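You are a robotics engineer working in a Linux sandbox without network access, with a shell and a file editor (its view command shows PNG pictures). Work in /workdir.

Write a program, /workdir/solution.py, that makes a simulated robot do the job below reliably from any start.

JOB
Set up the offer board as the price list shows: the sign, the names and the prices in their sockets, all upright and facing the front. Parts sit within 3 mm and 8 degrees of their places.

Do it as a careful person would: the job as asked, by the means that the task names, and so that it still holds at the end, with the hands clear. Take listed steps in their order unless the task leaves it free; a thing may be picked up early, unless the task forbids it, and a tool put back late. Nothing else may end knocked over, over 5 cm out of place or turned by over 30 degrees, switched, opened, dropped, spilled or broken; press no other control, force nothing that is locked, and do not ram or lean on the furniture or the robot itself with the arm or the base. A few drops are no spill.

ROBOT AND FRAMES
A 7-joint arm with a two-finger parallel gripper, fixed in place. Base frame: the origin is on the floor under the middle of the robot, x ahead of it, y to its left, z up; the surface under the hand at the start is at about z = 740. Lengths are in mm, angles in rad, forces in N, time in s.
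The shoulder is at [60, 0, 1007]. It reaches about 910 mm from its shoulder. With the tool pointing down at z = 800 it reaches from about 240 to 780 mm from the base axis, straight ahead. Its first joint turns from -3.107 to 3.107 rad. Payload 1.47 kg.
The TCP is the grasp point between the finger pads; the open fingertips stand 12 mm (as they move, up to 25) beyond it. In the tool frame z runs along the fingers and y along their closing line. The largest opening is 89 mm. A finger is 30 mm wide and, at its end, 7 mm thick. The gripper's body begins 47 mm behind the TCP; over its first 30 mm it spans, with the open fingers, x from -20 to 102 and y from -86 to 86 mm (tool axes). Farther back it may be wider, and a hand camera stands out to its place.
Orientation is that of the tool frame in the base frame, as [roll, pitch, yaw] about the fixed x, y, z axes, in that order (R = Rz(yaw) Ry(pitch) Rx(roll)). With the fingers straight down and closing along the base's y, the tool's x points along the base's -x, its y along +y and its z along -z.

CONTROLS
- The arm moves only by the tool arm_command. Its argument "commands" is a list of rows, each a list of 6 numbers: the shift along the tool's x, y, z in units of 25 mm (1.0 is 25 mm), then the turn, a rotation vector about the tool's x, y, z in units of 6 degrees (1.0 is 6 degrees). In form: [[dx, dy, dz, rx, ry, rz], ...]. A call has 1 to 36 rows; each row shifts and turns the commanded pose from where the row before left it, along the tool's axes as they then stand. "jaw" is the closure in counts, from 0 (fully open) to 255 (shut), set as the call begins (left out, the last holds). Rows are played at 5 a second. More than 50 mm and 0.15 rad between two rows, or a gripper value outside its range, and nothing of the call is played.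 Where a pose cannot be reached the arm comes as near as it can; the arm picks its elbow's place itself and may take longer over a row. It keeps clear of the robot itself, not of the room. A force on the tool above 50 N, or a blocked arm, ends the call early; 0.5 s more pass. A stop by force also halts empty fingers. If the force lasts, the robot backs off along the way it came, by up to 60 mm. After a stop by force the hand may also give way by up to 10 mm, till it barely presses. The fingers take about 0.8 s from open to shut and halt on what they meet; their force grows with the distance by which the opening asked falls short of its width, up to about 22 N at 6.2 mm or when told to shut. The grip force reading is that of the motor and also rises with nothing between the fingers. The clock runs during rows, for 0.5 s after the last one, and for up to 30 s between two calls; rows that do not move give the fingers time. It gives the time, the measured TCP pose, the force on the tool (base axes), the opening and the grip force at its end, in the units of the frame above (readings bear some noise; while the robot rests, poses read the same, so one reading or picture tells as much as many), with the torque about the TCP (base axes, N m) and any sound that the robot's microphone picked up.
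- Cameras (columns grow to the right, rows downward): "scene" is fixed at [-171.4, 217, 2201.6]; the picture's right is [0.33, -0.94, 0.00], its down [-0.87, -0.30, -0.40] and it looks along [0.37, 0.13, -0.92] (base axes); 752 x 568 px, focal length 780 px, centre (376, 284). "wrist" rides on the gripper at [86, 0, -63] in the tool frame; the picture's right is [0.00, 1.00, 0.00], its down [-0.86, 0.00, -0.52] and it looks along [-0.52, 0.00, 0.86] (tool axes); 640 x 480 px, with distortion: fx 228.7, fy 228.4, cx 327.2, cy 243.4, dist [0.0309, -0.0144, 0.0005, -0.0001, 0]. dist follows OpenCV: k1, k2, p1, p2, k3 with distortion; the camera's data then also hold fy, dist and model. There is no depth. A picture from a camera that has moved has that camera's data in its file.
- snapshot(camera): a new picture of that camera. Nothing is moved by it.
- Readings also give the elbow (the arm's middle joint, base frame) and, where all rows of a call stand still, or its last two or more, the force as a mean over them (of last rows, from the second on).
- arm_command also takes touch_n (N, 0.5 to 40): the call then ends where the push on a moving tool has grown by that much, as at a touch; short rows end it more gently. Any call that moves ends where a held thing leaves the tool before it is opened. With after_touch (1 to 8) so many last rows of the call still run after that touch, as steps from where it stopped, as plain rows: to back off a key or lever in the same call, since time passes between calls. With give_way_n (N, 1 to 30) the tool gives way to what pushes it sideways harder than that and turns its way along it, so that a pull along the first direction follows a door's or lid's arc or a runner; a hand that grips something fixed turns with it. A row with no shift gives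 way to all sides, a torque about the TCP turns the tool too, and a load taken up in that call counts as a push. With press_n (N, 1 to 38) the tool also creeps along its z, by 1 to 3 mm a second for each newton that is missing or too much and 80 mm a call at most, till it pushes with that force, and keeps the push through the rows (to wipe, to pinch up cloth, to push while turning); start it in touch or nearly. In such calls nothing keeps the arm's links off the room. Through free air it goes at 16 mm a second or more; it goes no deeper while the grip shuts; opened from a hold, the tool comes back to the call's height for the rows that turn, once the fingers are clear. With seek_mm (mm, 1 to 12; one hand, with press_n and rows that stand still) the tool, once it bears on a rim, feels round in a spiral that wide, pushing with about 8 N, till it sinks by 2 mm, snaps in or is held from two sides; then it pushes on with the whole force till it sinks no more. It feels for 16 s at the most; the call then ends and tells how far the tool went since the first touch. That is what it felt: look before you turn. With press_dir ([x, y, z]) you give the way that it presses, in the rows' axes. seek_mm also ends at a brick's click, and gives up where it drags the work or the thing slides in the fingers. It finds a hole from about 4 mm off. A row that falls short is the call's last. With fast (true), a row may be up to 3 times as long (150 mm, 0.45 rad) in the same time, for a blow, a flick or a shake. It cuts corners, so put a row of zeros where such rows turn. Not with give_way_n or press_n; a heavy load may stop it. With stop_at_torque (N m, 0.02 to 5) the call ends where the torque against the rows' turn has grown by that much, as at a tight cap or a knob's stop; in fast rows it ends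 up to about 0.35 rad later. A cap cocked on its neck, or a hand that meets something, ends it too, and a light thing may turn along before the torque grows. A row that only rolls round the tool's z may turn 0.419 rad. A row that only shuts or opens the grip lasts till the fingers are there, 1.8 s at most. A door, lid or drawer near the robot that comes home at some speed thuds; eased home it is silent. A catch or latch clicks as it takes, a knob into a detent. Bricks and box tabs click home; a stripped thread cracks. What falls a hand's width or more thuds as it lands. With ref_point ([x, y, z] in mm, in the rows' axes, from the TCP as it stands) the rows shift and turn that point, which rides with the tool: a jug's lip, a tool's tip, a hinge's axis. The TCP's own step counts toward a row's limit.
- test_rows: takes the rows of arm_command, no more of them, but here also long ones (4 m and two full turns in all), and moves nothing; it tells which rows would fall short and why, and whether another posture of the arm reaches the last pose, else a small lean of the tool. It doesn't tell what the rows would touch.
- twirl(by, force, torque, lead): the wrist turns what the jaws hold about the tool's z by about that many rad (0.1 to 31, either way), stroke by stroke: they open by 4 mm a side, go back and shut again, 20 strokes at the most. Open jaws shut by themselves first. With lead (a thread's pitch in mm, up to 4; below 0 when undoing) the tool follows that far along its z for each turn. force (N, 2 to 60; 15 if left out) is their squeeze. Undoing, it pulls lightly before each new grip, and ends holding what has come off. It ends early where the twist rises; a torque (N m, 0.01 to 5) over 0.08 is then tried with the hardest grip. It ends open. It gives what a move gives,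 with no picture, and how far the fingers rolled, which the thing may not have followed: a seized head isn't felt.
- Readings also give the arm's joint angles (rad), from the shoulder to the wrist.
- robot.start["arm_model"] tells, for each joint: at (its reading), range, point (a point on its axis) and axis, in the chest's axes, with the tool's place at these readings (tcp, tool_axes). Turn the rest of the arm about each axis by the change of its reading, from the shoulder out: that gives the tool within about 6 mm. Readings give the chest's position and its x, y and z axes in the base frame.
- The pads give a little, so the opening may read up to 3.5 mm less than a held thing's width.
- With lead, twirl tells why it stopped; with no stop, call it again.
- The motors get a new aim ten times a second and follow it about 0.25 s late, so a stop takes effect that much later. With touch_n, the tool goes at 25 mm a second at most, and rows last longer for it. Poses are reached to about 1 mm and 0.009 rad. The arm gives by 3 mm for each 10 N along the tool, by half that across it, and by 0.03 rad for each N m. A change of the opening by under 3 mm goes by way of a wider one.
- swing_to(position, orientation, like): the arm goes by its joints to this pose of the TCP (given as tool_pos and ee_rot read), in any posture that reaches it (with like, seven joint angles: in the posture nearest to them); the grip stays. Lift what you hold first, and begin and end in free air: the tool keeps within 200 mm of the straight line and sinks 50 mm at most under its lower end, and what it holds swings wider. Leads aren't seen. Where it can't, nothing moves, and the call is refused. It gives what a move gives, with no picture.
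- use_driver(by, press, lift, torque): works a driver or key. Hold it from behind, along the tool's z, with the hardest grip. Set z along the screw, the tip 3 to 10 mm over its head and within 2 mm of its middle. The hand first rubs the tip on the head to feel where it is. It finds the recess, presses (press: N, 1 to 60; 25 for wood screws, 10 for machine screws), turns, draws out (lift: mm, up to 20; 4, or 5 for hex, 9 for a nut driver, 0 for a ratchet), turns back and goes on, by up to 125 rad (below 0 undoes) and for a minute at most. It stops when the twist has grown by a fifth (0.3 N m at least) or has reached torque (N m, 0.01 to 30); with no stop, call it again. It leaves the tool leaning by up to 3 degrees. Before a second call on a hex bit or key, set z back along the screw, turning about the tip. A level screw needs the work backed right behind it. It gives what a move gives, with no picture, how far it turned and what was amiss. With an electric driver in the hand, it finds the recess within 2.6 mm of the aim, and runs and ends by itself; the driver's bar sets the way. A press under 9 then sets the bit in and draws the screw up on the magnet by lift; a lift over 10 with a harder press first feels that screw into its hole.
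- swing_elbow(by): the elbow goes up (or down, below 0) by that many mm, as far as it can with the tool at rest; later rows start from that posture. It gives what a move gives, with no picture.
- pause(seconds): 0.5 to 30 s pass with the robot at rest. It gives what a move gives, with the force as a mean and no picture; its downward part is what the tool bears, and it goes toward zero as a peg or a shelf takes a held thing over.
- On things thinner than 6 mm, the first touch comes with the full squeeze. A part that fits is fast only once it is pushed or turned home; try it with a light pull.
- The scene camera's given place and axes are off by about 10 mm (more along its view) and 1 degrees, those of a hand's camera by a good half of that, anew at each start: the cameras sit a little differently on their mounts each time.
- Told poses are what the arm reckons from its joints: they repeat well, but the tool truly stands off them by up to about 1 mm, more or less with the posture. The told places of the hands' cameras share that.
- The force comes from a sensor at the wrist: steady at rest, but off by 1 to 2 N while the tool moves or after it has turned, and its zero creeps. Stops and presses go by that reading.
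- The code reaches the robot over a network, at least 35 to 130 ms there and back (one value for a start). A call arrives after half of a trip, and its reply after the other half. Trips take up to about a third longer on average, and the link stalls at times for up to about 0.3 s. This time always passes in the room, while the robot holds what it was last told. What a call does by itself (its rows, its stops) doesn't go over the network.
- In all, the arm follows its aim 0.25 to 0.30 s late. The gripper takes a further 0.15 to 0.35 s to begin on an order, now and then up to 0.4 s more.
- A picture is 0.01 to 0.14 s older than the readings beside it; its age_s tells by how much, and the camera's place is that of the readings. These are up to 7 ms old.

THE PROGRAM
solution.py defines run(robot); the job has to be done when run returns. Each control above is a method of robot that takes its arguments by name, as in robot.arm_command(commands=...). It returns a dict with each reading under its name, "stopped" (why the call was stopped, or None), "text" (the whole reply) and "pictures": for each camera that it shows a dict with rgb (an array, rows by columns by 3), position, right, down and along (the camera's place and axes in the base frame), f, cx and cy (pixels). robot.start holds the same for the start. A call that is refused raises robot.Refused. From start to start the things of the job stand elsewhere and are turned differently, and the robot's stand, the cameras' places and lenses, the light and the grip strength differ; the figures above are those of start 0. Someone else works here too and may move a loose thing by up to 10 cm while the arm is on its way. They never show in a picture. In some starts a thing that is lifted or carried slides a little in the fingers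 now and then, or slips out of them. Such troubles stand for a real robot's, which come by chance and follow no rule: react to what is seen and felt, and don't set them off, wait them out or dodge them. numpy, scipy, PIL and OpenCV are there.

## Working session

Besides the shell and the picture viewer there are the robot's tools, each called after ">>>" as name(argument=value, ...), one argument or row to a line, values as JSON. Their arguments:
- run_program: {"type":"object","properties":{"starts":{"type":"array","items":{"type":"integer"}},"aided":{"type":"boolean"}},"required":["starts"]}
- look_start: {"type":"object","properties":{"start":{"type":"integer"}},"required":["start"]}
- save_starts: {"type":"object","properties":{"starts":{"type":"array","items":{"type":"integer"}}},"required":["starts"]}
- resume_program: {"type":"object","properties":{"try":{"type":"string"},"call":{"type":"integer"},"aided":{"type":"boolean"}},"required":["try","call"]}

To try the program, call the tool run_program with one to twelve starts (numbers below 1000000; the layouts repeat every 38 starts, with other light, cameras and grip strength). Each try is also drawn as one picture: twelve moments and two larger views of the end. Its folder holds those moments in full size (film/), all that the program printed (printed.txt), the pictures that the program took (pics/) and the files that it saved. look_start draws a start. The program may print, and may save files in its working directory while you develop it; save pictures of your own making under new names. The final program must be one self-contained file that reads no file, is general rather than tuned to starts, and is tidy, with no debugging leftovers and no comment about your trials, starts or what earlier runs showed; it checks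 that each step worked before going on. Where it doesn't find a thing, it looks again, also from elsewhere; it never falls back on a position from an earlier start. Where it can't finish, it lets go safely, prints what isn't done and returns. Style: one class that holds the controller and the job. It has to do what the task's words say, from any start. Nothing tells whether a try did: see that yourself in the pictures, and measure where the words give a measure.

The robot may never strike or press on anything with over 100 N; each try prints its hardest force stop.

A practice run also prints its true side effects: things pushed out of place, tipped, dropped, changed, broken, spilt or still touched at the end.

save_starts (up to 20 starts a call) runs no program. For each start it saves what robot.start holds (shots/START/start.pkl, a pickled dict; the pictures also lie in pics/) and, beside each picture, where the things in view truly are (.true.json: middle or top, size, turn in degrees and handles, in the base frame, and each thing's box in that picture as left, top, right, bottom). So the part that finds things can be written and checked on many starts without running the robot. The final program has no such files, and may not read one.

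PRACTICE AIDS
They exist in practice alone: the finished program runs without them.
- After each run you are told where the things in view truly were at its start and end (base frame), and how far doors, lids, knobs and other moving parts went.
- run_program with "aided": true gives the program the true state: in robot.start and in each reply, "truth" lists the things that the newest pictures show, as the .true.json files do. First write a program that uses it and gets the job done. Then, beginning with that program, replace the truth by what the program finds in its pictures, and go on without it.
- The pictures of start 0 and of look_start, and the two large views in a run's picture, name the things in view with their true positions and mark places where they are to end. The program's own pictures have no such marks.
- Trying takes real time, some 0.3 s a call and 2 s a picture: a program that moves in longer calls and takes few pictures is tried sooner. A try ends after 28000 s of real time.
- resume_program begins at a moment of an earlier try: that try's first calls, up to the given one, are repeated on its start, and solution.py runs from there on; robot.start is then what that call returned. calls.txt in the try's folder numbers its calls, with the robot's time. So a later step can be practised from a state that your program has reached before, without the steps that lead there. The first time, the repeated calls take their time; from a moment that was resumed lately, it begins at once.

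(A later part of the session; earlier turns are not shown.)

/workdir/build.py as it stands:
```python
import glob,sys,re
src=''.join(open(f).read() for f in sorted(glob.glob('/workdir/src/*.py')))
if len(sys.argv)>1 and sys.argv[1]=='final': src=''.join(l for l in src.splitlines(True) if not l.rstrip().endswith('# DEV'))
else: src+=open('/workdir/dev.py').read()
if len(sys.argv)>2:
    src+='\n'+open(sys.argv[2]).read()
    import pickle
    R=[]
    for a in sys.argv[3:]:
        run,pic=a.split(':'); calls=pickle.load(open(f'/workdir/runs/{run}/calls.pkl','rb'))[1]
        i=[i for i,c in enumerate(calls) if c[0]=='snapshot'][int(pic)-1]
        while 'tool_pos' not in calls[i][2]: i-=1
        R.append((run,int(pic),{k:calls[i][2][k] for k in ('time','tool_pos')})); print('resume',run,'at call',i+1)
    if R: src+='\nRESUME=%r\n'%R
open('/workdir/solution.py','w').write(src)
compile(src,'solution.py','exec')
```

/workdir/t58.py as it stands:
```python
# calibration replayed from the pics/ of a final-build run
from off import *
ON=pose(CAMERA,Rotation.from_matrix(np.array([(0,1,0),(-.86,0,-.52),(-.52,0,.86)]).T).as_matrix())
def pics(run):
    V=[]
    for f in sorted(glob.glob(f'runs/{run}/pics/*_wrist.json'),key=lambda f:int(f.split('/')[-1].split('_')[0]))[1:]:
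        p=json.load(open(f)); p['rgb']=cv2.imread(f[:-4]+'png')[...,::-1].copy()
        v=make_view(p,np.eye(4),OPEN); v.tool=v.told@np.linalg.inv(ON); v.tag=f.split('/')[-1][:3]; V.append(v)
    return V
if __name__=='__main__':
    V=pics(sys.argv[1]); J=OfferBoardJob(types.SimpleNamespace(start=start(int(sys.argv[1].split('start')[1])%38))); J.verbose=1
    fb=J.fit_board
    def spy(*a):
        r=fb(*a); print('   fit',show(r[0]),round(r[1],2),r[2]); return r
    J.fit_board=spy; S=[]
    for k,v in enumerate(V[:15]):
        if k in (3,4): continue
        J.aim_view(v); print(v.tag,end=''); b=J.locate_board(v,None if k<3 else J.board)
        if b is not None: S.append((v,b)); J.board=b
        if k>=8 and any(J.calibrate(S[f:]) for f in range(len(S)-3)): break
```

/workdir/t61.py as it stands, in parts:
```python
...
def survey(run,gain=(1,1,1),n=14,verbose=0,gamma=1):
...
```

```bash
cd /workdir && cat > t65.py <<'EOF'
from t61 import *
from multiprocessing import Pool
T=[((1,1,1),1),((1.3,1,.8),1),((.78,1,1.3),1),((1,1.22,1),1),((1,.8,1),1),((.5,.5,.5),1),((1.6,1.6,1.6),1),((1,1,1),.75),((1,1,1),1.3)]
def go(a):
    cv2.setNumThreads(1)
    try: survey(a[0],a[1][0],gamma=a[1][1])
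    except Exception as e: print(a,'EXC',traceback.format_exc()[-200:])
runs=sys.argv[1:]
with Pool(2) as p: p.map(go,[(r,t) for r in runs for t in T],chunksize=len(T))
EOF
time OMP_NUM_THREADS=1 OPENBLAS_NUM_THREADS=1 python t65.py 040_start243732 040_start101100 040_start300963 040_start674371 | sed "s/', '/ /g; s/040_start//" | sort -s -k1,1 | cut -c1-220
```

```text
101100 (1, 1, 1) 1 wood [ 4.43  0.12 -0.22] cal True stand [655. 373.] basket [ 773. -407.] trays 2 list 12 parts 16 [11, 5, 1] read ['0 1 3 5 5 7 8 9 OYS SUG VIN']
101100 (1.3, 1, 0.8) 1 wood [ 4.43  0.37 -0.43] cal True stand [655. 373.] basket [ 773. -407.] trays 2 list 12 parts 16 [11, 5, 1] read ['0 1 3 5 5 7 8 9 OYS SUG VIN']
101100 (0.78, 1, 1.3) 1 wood [ 4.43 -0.12  0.02] cal True stand [655. 373.] basket [ 773. -407.] trays 2 list 12 parts 16 [11, 5, 1] read ['0 1 3 5 5 7 8 9 OYS SUG VIN']
101100 (1, 1.22, 1) 1 wood [ 4.62 -0.07 -0.42] cal True stand [655. 373.] basket [ 773. -407.] trays 2 list 12 parts 16 [11, 5, 1] read ['0 1 3 5 5 7 8 9 OYS SUG VIN']
101100 (1, 0.8, 1) 1 wood [ 4.22  0.33 -0.02] cal True stand [655. 373.] basket [ 773. -407.] trays 2 list 12 parts 16 [11, 5, 1] read ['0 1 3 5 5 7 8 9 OYS SUG VIN']
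101100 (0.5, 0.5, 0.5) 1 wood [ 3.78  0.11 -0.21] cal True stand [655. 373.] basket [ 773. -407.] trays 2 list 12 parts 16 [11, 5, 1] read ['0 1 3 5 5 7 8 9 OYS SUG VIN']
101100 (1.6, 1.6, 1.6) 1 wood [ 4.88  0.12 -0.23] cal True stand [655. 373.] basket [ 773. -407.] trays 2 list 12 parts 16 [11, 6, 1] read ['0 1 3 5 5 7 8 9 OYS SUG']
101100 (1, 1, 1) 0.75 wood [ 4.7   0.09 -0.17] cal True stand [655. 373.] basket [ 773. -408.] trays 2 list 12 parts 16 [11, 5, 1] read ['0 1 3 5 5 7 8 9 OYS SUG VIN']
101100 (1, 1, 1) 1.3 wood [ 4.09  0.15 -0.3 ] cal True stand [655. 373.] basket [ 773. -408.] trays 2 list 12 parts 16 [11, 5, 1] read ['0 1 3 5 5 7 8 9 OYS SUG VIN']
243732 (1, 1, 1) 1 wood [ 4.62  0.1  -0.21] cal True stand [370. 773.] basket [941. 292.] trays 2 list 12 parts 17 [12, 4, 1] read ['0 1 8 9 OYS SOY SPE SUG VIN']
243732 (1.3, 1, 0.8) 1 wood [ 4.62  0.35 -0.42] cal True stand [370. 773.] basket [941. 292.] trays 2 list 12 parts 17 [12, 4, 1] read ['0 1 8 9 OYS SOY SPE SUG VIN']
243732 (0.78, 1, 1.3) 1 wood [ 4.62 -0.14  0.05] cal True stand [370. 773.] basket [941. 292.] trays 2 list 12 parts 17 [12, 4, 1] read ['0 1 2 8 9 OYS SOY SPE SUG VIN']
243732 (1, 1.22, 1) 1 wood [ 4.82 -0.09 -0.4 ] cal True stand [370. 773.] basket [941. 292.] trays 2 list 12 parts 17 [12, 4, 1] read ['0 1 2 5 8 9 OYS SOY SPE SUG VIN']
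243732 (1, 0.8, 1) 1 wood [4.42 0.32 0.01] cal True stand [370. 773.] basket [941. 292.] trays 2 list 12 parts 17 [12, 4, 1] read ['0 1 8 9 OYS SOY SPE SUG VIN']
243732 (0.5, 0.5, 0.5) 1 wood [ 3.97  0.1  -0.2 ] cal True stand [370. 773.] basket [941. 292.] trays 2 list 12 parts 17 [12, 4, 1] read ['0 1 8 9 OYS SOY SPE SUG VIN']
243732 (1.6, 1.6, 1.6) 1 wood [ 5.08  0.1  -0.21] cal True stand [370. 773.] basket [941. 292.] trays 2 list 12 parts 16 [12, 4, 1] read ['0 1 8 9 OYS SOY SPE SUG VIN']
243732 (1, 1, 1) 0.75 wood [ 4.86  0.07 -0.15] cal True stand [370. 773.] basket [941. 293.] trays 2 list 12 parts 13 [12, 4, 1] read ['0 1 8 9 OYS SOY SPE SUG VIN']
243732 (1, 1, 1) 1.3 wood [ 4.36  0.13 -0.27] cal True stand [370. 773.] basket [941. 291.] trays 2 list 12 parts 17 [12, 4, 1] read ['0 1 2 8 9 OYS SOY SPE SUG VIN']
300963 (1, 1, 1) 1 wood [ 4.16  0.05 -0.23] cal True stand [360. 780.] basket [939. 295.] trays 2 list 12 parts 17 [10, 4, 1] read ['0 3 4 5 6 9 SOY SPE SUG VIN']
300963 (1.3, 1, 0.8) 1 wood [ 4.17  0.3  -0.43] cal True stand [360. 780.] basket [939. 297.] trays 2 list 12 parts 17 [10, 4, 1] read ['0 3 4 5 6 9 SOY SPE SUG VIN']
300963 (0.78, 1, 1.3) 1 wood [ 4.16 -0.18  0.01] cal True stand [360. 780.] basket [939. 295.] trays 2 list 12 parts 17 [10, 4, 1] read ['0 3 4 5 5 6 9 SOY SPE SUG VIN']
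300963 (1, 1.22, 1) 1 wood [ 4.36 -0.14 -0.42] cal True stand [360. 780.] basket [939. 295.] trays 2 list 12 parts 17 [10, 4, 1] read ['0 3 4 5 5 6 9 SOY SPE SUG VIN']
300963 (1, 0.8, 1) 1 wood [ 3.95  0.26 -0.02] cal True stand [360. 780.] basket [939. 295.] trays 2 list 12 parts 17 [10, 4, 1] read ['0 3 4 5 6 9 SOY SPE SUG VIN']
300963 (0.5, 0.5, 0.5) 1 wood [ 3.53  0.06 -0.22] cal True stand [360. 780.] basket [940. 296.] trays 2 list 12 parts 16 [10, 4, 1] read ['0 3 4 5 6 9 SOY SPE SUG VIN']
300963 (1.6, 1.6, 1.6) 1 wood [ 4.61  0.05 -0.24] cal True stand [360. 780.] basket [939. 295.] trays 2 list 12 parts 17 [11, 4, 1] read ['0 3 4 5 6 9 SOY SPE SUG VIN']
300963 (1, 1, 1) 0.75 wood [ 4.5   0.04 -0.18] cal True stand [360. 780.] basket [939. 295.] trays 2 list 12 parts 13 [10, 4, 1] read ['0 3 4 5 5 6 9 SOY SPE SUG VIN']
300963 (1, 1, 1) 1.3 wood [ 3.74  0.07 -0.3 ] cal True stand [360. 780.] basket [941. 295.] trays 2 list 12 parts 17 [11, 4, 1] read ['0 3 4 5 6 9 SOY SPE SUG VIN']
674371 (1, 1, 1) 1 wood [ 4.78  0.07 -0.23] cal True stand [274. 749.] basket [908. 258.] trays 2 list 12 parts 16 [11, 3, 1] read ['1 2 3 7 9 OYS SOY VIN']
674371 (1.3, 1, 0.8) 1 wood [ 4.79  0.33 -0.44] cal True stand [274. 749.] basket [908. 258.] trays 2 list 12 parts 16 [11, 3, 1] read ['1 2 7 9 OYS SOY VIN']
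674371 (0.78, 1, 1.3) 1 wood [ 4.78 -0.17  0.02] cal True stand [274. 749.] basket [908. 258.] trays 2 list 12 parts 16 [11, 3, 1] read ['1 2 3 7 9 OYS SOY VIN']
674371 (1, 1.22, 1) 1 wood [ 4.98 -0.12 -0.42] cal True stand [274. 749.] basket [909. 258.] trays 2 list 12 parts 16 [11, 3, 1] read ['1 2 3 7 9 OYS SOY VIN']
674371 (1, 0.8, 1) 1 wood [ 4.56  0.29 -0.01] cal True stand [274. 749.] basket [908. 258.] trays 2 list 12 parts 16 [11, 3, 1] read ['1 2 7 9 OYS SOY VIN']
674371 (0.5, 0.5, 0.5) 1 wood [ 4.13  0.07 -0.22] cal True stand [274. 749.] basket [909. 258.] trays 2 list 12 parts 16 [11, 3, 1] read ['1 2 7 9 OYS SOY VIN']
674371 (1.6, 1.6, 1.6) 1 wood [ 5.24  0.07 -0.23] cal True stand [274. 749.] basket [908. 258.] trays 2 list 12 parts 16 [11, 1, 1] read ['1 2 3 7 9 OYS']
674371 (1, 1, 1) 0.75 wood [ 4.97  0.05 -0.17] cal True stand [274. 749.] basket [907. 258.] trays 2 list 12 parts 15 [11, 1, 1] read ['1 2 7 9 SOY']
674371 (1, 1, 1) 1.3 wood [ 4.54  0.1  -0.3 ] cal True stand [274. 749.] basket [907. 257.] trays 2 list 12 parts 17 [11, 3, 1] read ['1 2 7 9 OYS SOY VIN']
real	2m36.908s
user	5m3.072s
sys	0m2.762s
```

```bash
cd /workdir; head -3 runs/040_start766487/calls.txt | cut -c1-300; sed -n 30,110p runs/040_start766487/calls.txt | cut -c1-110 | awk '{printf "%s | ", $0} NR%3==0{print ""}'; cat runs/040_start766487/pics/$(ls runs/040_start766487/pics | grep json | sed -n 12p)
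```

```text
1 1.0 s arm_command
2 4.2 s swing_to
3 4.3 s snapshot
30 44.5 s test_rows | 31 48.7 s arm_command | 32 48.8 s snapshot | 
33 49.5 s test_rows | 34 53.0 s arm_command | 35 53.0 s snapshot | 
36 55.0 s arm_command | 37 55.1 s test_rows | 38 60.9 s arm_command | 
39 61.0 s snapshot | 40 63.6 s arm_command | 41 64.6 s arm_command | 
42 67.4 s arm_command | 43 69.2 s arm_command | 44 70.4 s arm_command | 
45 70.5 s test_rows | 46 75.5 s arm_command | 47 75.6 s snapshot | 
48 77.2 s arm_command | 49 84.2 s arm_command | 50 85.8 s arm_command | 
51 87.0 s arm_command | 52 88.7 s arm_command | 53 90.7 s arm_command | 
54 90.8 s test_rows | 55 93.6 s arm_command | 56 93.7 s snapshot | 
57 95.9 s arm_command | 58 96.9 s arm_command | 59 99.7 s arm_command | 
60 101.5 s arm_command | 61 102.7 s arm_command | 62 102.8 s test_rows | 
63 110.7 s arm_command | 64 110.7 s snapshot | 65 112.9 s arm_command | 
66 113.0 s test_rows | 67 120.8 s arm_command | 68 120.9 s test_rows | 
69 124.7 s arm_command | 70 124.8 s snapshot | 71 126.4 s arm_command | 
72 133.3 s arm_command | 73 134.9 s arm_command | 74 136.3 s arm_command | 
75 137.9 s arm_command | 76 139.8 s arm_command | 77 139.9 s test_rows | 
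78 147.3 s arm_command | 79 147.4 s snapshot | 80 149.4 s arm_command | 
81 150.3 s arm_command | 82 153.3 s arm_command | 83 155.1 s arm_command | 
84 156.3 s arm_command | 85 156.4 s test_rows | 86 160.6 s arm_command | 
87 160.7 s snapshot | 88 162.7 s arm_command | 89 168.9 s arm_command | 
90 171.3 s arm_command | 91 172.7 s arm_command | 92 174.3 s arm_command | 
93 174.4 s snapshot | 94 177.0 s arm_command | 95 177.1 s test_rows | 
96 179.9 s arm_command | 97 180.0 s snapshot | 98 184.2 s test_rows | 
99 189.2 s arm_command | 100 189.3 s snapshot | 101 191.4 s arm_command | 
102 191.4 s test_rows | 103 196.7 s arm_command | 104 196.7 s snapshot | 
105 202.5 s arm_command | 106 203.3 s arm_command | 107 206.4 s arm_command | 
108 208.4 s arm_command | 109 209.6 s arm_command | 110 209.7 s test_rows | 
{"position": [228.7, 357.5, 954.0], "right": [0.0902, -0.9959, -0.0034], "down": [-0.9574, -0.0876, 0.2753], "along": [-0.2744, -0.0216, -0.9614], "f": 228.7, "cx": 327.2, "cy": 243.4, "fy": 228.4, "dist": [0.0309, -0.0144, 0.0005, -0.0001, 0], "model": "radial", "age_s": 0.036}
```

View /workdir/runs/040_start766487/film.png

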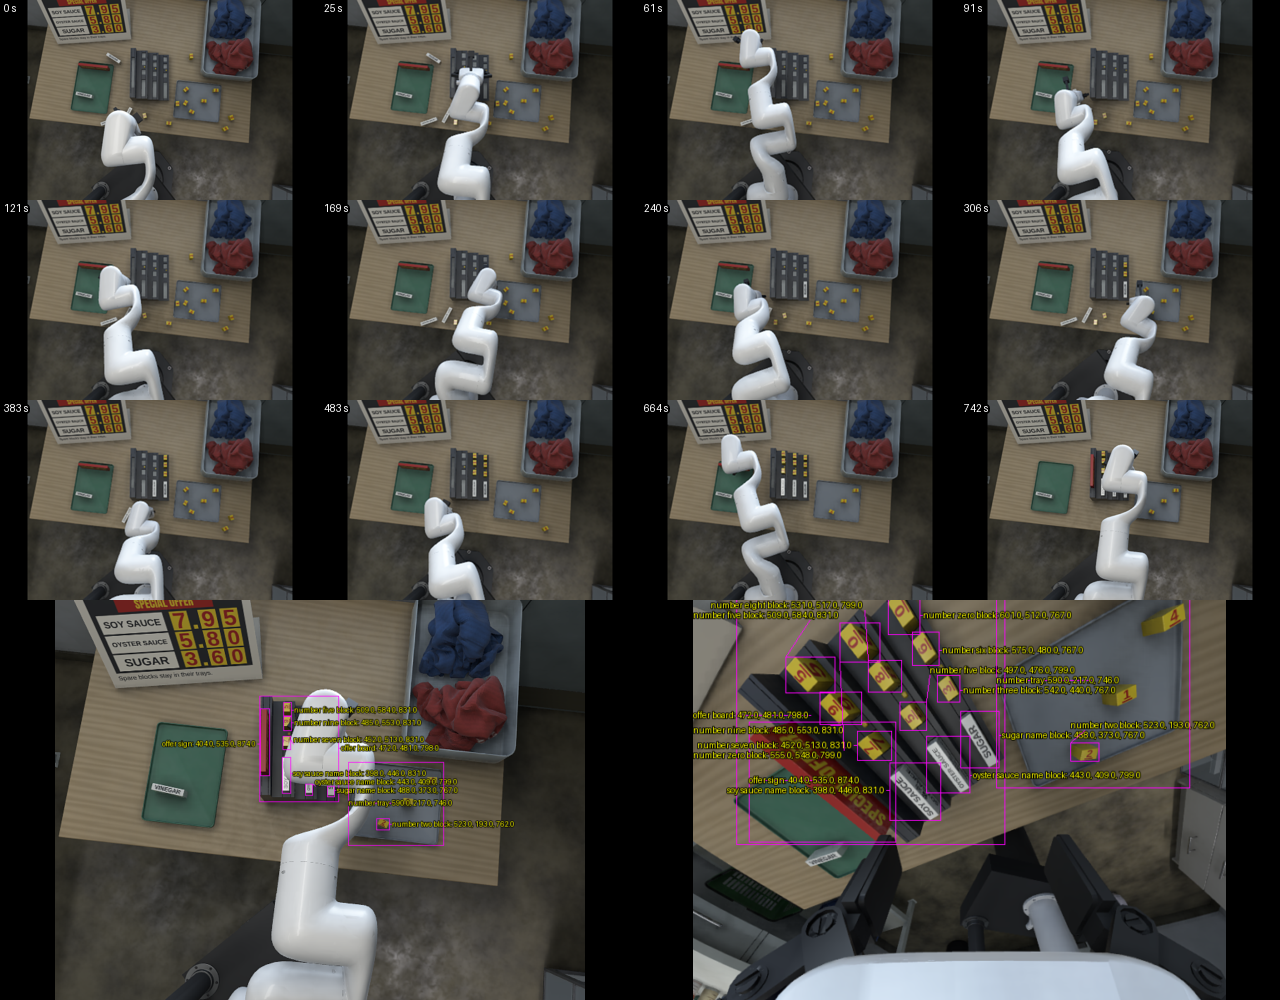

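```bash
cd /workdir && tail -130 runs/040_start697926/calls.txt | cut -c1-110 | awk '{printf "%s | ", $0} NR%6==0{print ""}' | sed 's/arm_command/a/g; s/test_rows/t/g; s/snapshot/SNAP/g'; cat > pp.py <<'EOF'
import sys,cv2,numpy as np,glob
ims=[]
for a in sys.argv[1:]:
    run,ks=a.split(':')
    for k in ks.split(','):
        im=cv2.imread(f'runs/{run}/pics/{int(k):03d}_wrist.png'); im=(255*(im/255.)**.8).astype(np.uint8)[80:480,120:540].copy()
        cv2.putText(im,run[9:]+':'+k,(5,20),0,.6,(0,255,0),2); ims.append(im)
while len(ims)%4: ims.append(np.zeros_like(ims[0]))
cv2.imwrite('tmp/a.png',np.vstack([np.hstack(ims[i:i+4]) for i in range(0,len(ims),4)]))
EOF
```

```text
310 574.5 s a | 311 574.6 s SNAP | 312 577.5 s a | 313 577.6 s t | 314 585.5 s a | 315 585.5 s t | 
316 588.7 s a | 317 588.7 s SNAP | 318 591.1 s a | 319 592.0 s a | 320 595.1 s a | 321 596.9 s a | 
322 598.2 s a | 323 598.4 s t | 324 606.2 s a | 325 606.3 s t | 326 609.7 s a | 327 609.8 s SNAP | 
328 610.5 s t | 329 616.5 s a | 330 616.6 s SNAP | 331 616.8 s t | 332 622.4 s a | 333 623.2 s a | 
334 626.3 s a | 335 628.7 s a | 336 628.8 s SNAP | 337 630.5 s a | 338 632.2 s a | 339 633.5 s a | 
340 635.2 s a | 341 636.4 s a | 342 638.8 s a | 343 640.0 s a | 344 642.1 s a | 345 643.3 s a | 
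346 645.1 s a | 347 646.3 s a | 348 648.3 s a | 349 649.5 s a | 350 651.5 s a | 351 652.7 s a | 
352 654.7 s a | 353 655.7 s a | 354 655.8 s t | 355 657.8 s a | 356 657.9 s SNAP | 357 658.6 s t | 
358 664.4 s a | 359 664.5 s SNAP | 360 664.7 s t | 361 670.3 s a | 362 671.1 s a | 363 674.2 s a | 
364 676.5 s a | 365 676.5 s SNAP | 366 679.1 s a | 367 680.9 s a | 368 682.1 s a | 369 684.1 s a | 
370 685.3 s a | 371 687.4 s a | 372 689.4 s a | 373 691.4 s a | 374 693.4 s a | 375 695.4 s a | 
376 696.6 s a | 377 698.6 s a | 378 700.6 s a | 379 702.5 s a | 380 703.7 s a | 381 705.7 s a | 
382 706.8 s a | 383 707.8 s a | 384 708.0 s t | 385 715.8 s a | 386 715.9 s t | 387 723.1 s a | 
388 723.2 s SNAP | 389 724.7 s a | 390 731.5 s a | 391 733.2 s a | 392 734.7 s a | 393 736.3 s a | 
394 738.7 s a | 395 738.8 s t | 396 745.9 s a | 397 745.9 s SNAP | 398 746.2 s t | 399 748.3 s a | 
400 748.4 s SNAP | 401 750.3 s a | 402 750.4 s t | 403 753.8 s a | 404 753.9 s SNAP | 405 756.1 s a | 
406 756.9 s a | 407 759.9 s a | 408 761.7 s a | 409 763.0 s a | 410 763.1 s t | 411 767.5 s a | 
412 767.5 s SNAP | 413 768.9 s t | 414 771.9 s a | 415 772.0 s SNAP | 416 772.4 s t | 417 775.4 s a | 
418 776.2 s a | 419 779.4 s a | 420 782.0 s a | 421 783.4 s a | 422 785.0 s a | 423 785.1 s SNAP | 
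424 788.1 s a | 425 788.2 s t | 426 791.2 s a | 427 791.3 s SNAP | 428 791.7 s t | 429 795.0 s a | 
430 795.0 s SNAP | 431 795.2 s t | 432 800.1 s a | 433 800.1 s SNAP | 434 800.5 s t | 435 803.2 s a | 
436 803.2 s SNAP | 437 803.6 s t | 438 807.3 s a | 439 808.1 s a | 
```

```bash
cd /workdir && python pp.py 040_start697926:317,327,330,336,356,359,365,388,412,415,423 040_start766487:64
```

```text
[ WARN:0@0.029] global loadsave.cpp:275 findDecoder imread_('runs/040_start697926/pics/327_wrist.png'): can't open/read file: check file path/integrity
Traceback (most recent call last):
  File "/workdir/pp.py", line 6, in <module>
    im=cv2.imread(f'runs/{run}/pics/{int(k):03d}_wrist.png'); im=(255*(im/255.)**.8).astype(np.uint8)[80:480,120:540].copy()
                                                                       ~~^~~~~
TypeError: unsupported operand type(s) for /: 'NoneType' and 'float'
```

View /workdir/tmp/a.png

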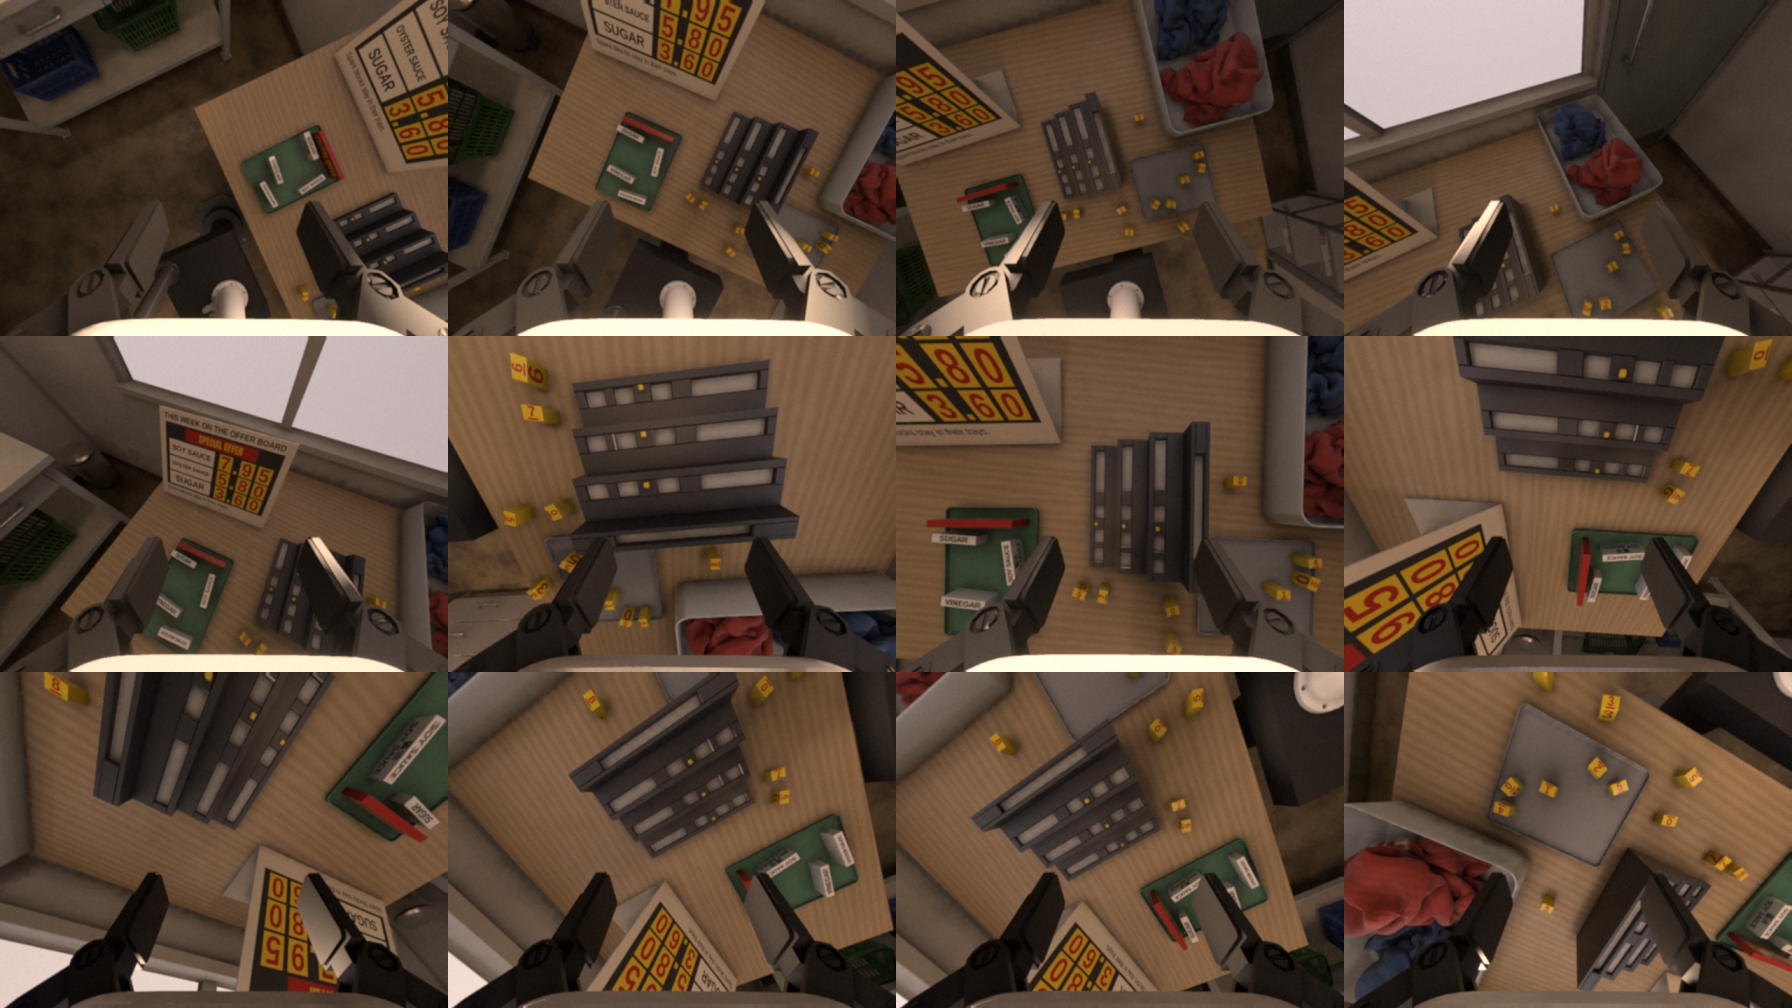

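```bash
cd /workdir && ls runs/040_start697926/pics | grep png | sed 's/_wrist.png//' | tail -28 | tr '\n' ' '; echo; ls runs/040_start766487/pics | grep png | sed 's/_wrist.png//' | head -28 | tr '\n' ' '; grep -c snapshot runs/040_start697926/calls.txt; ls runs/040_start697926/pics | grep -c png
```

```text
298 303 311 317 322 330 337 341 349 356 362 373 376 382 403 406 413 437 446 449 454 462 465 473 477 481 484 487 
000_scene.png 000 003 006 008 011 013 017 021 025 028 032 036 039 043 049 059 070 081 088 099 108 115 120 123 128 138 148 75
77
```

```bash
cd /workdir && python pp.py 040_start697926:362,373,376,382,406,413,437,462,465,473 040_start766487:59,70
```

```text
(no output)
```

View /workdir/tmp/a.png

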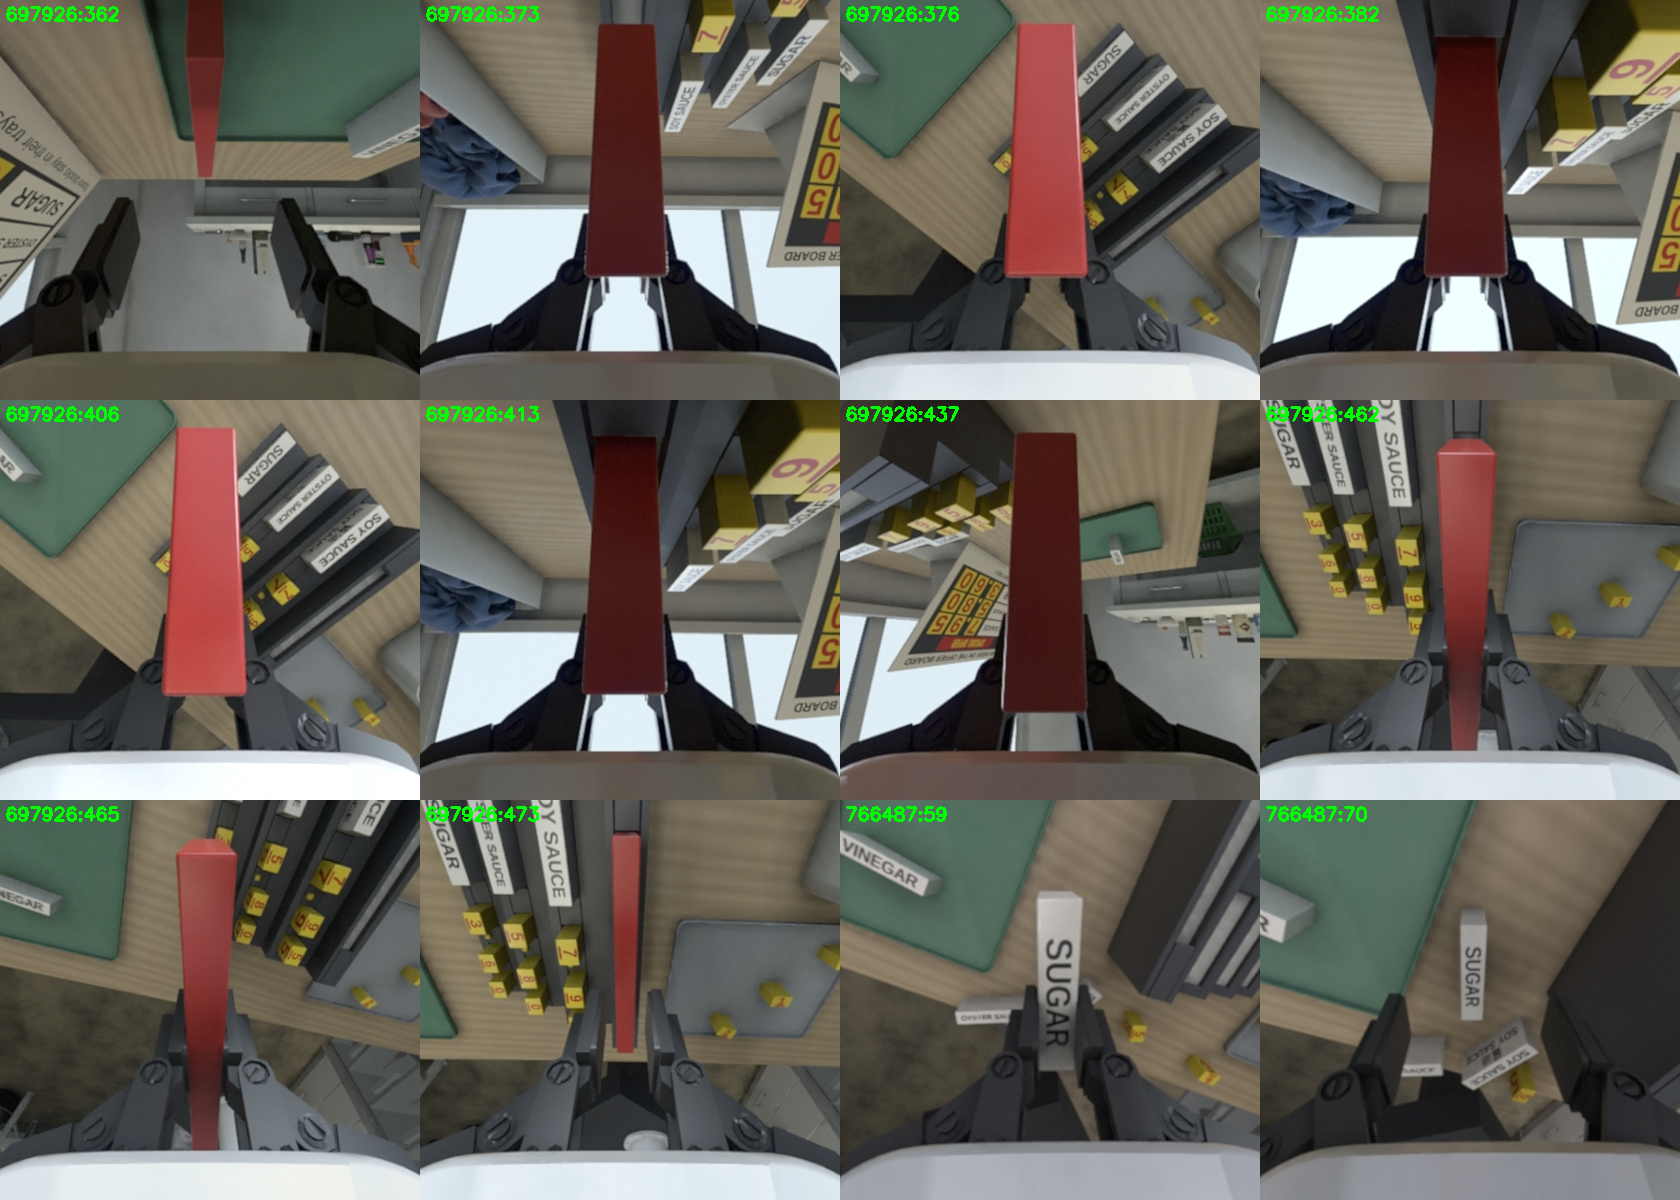

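```bash
cd /workdir && python build.py
```

```text
(no output)
```

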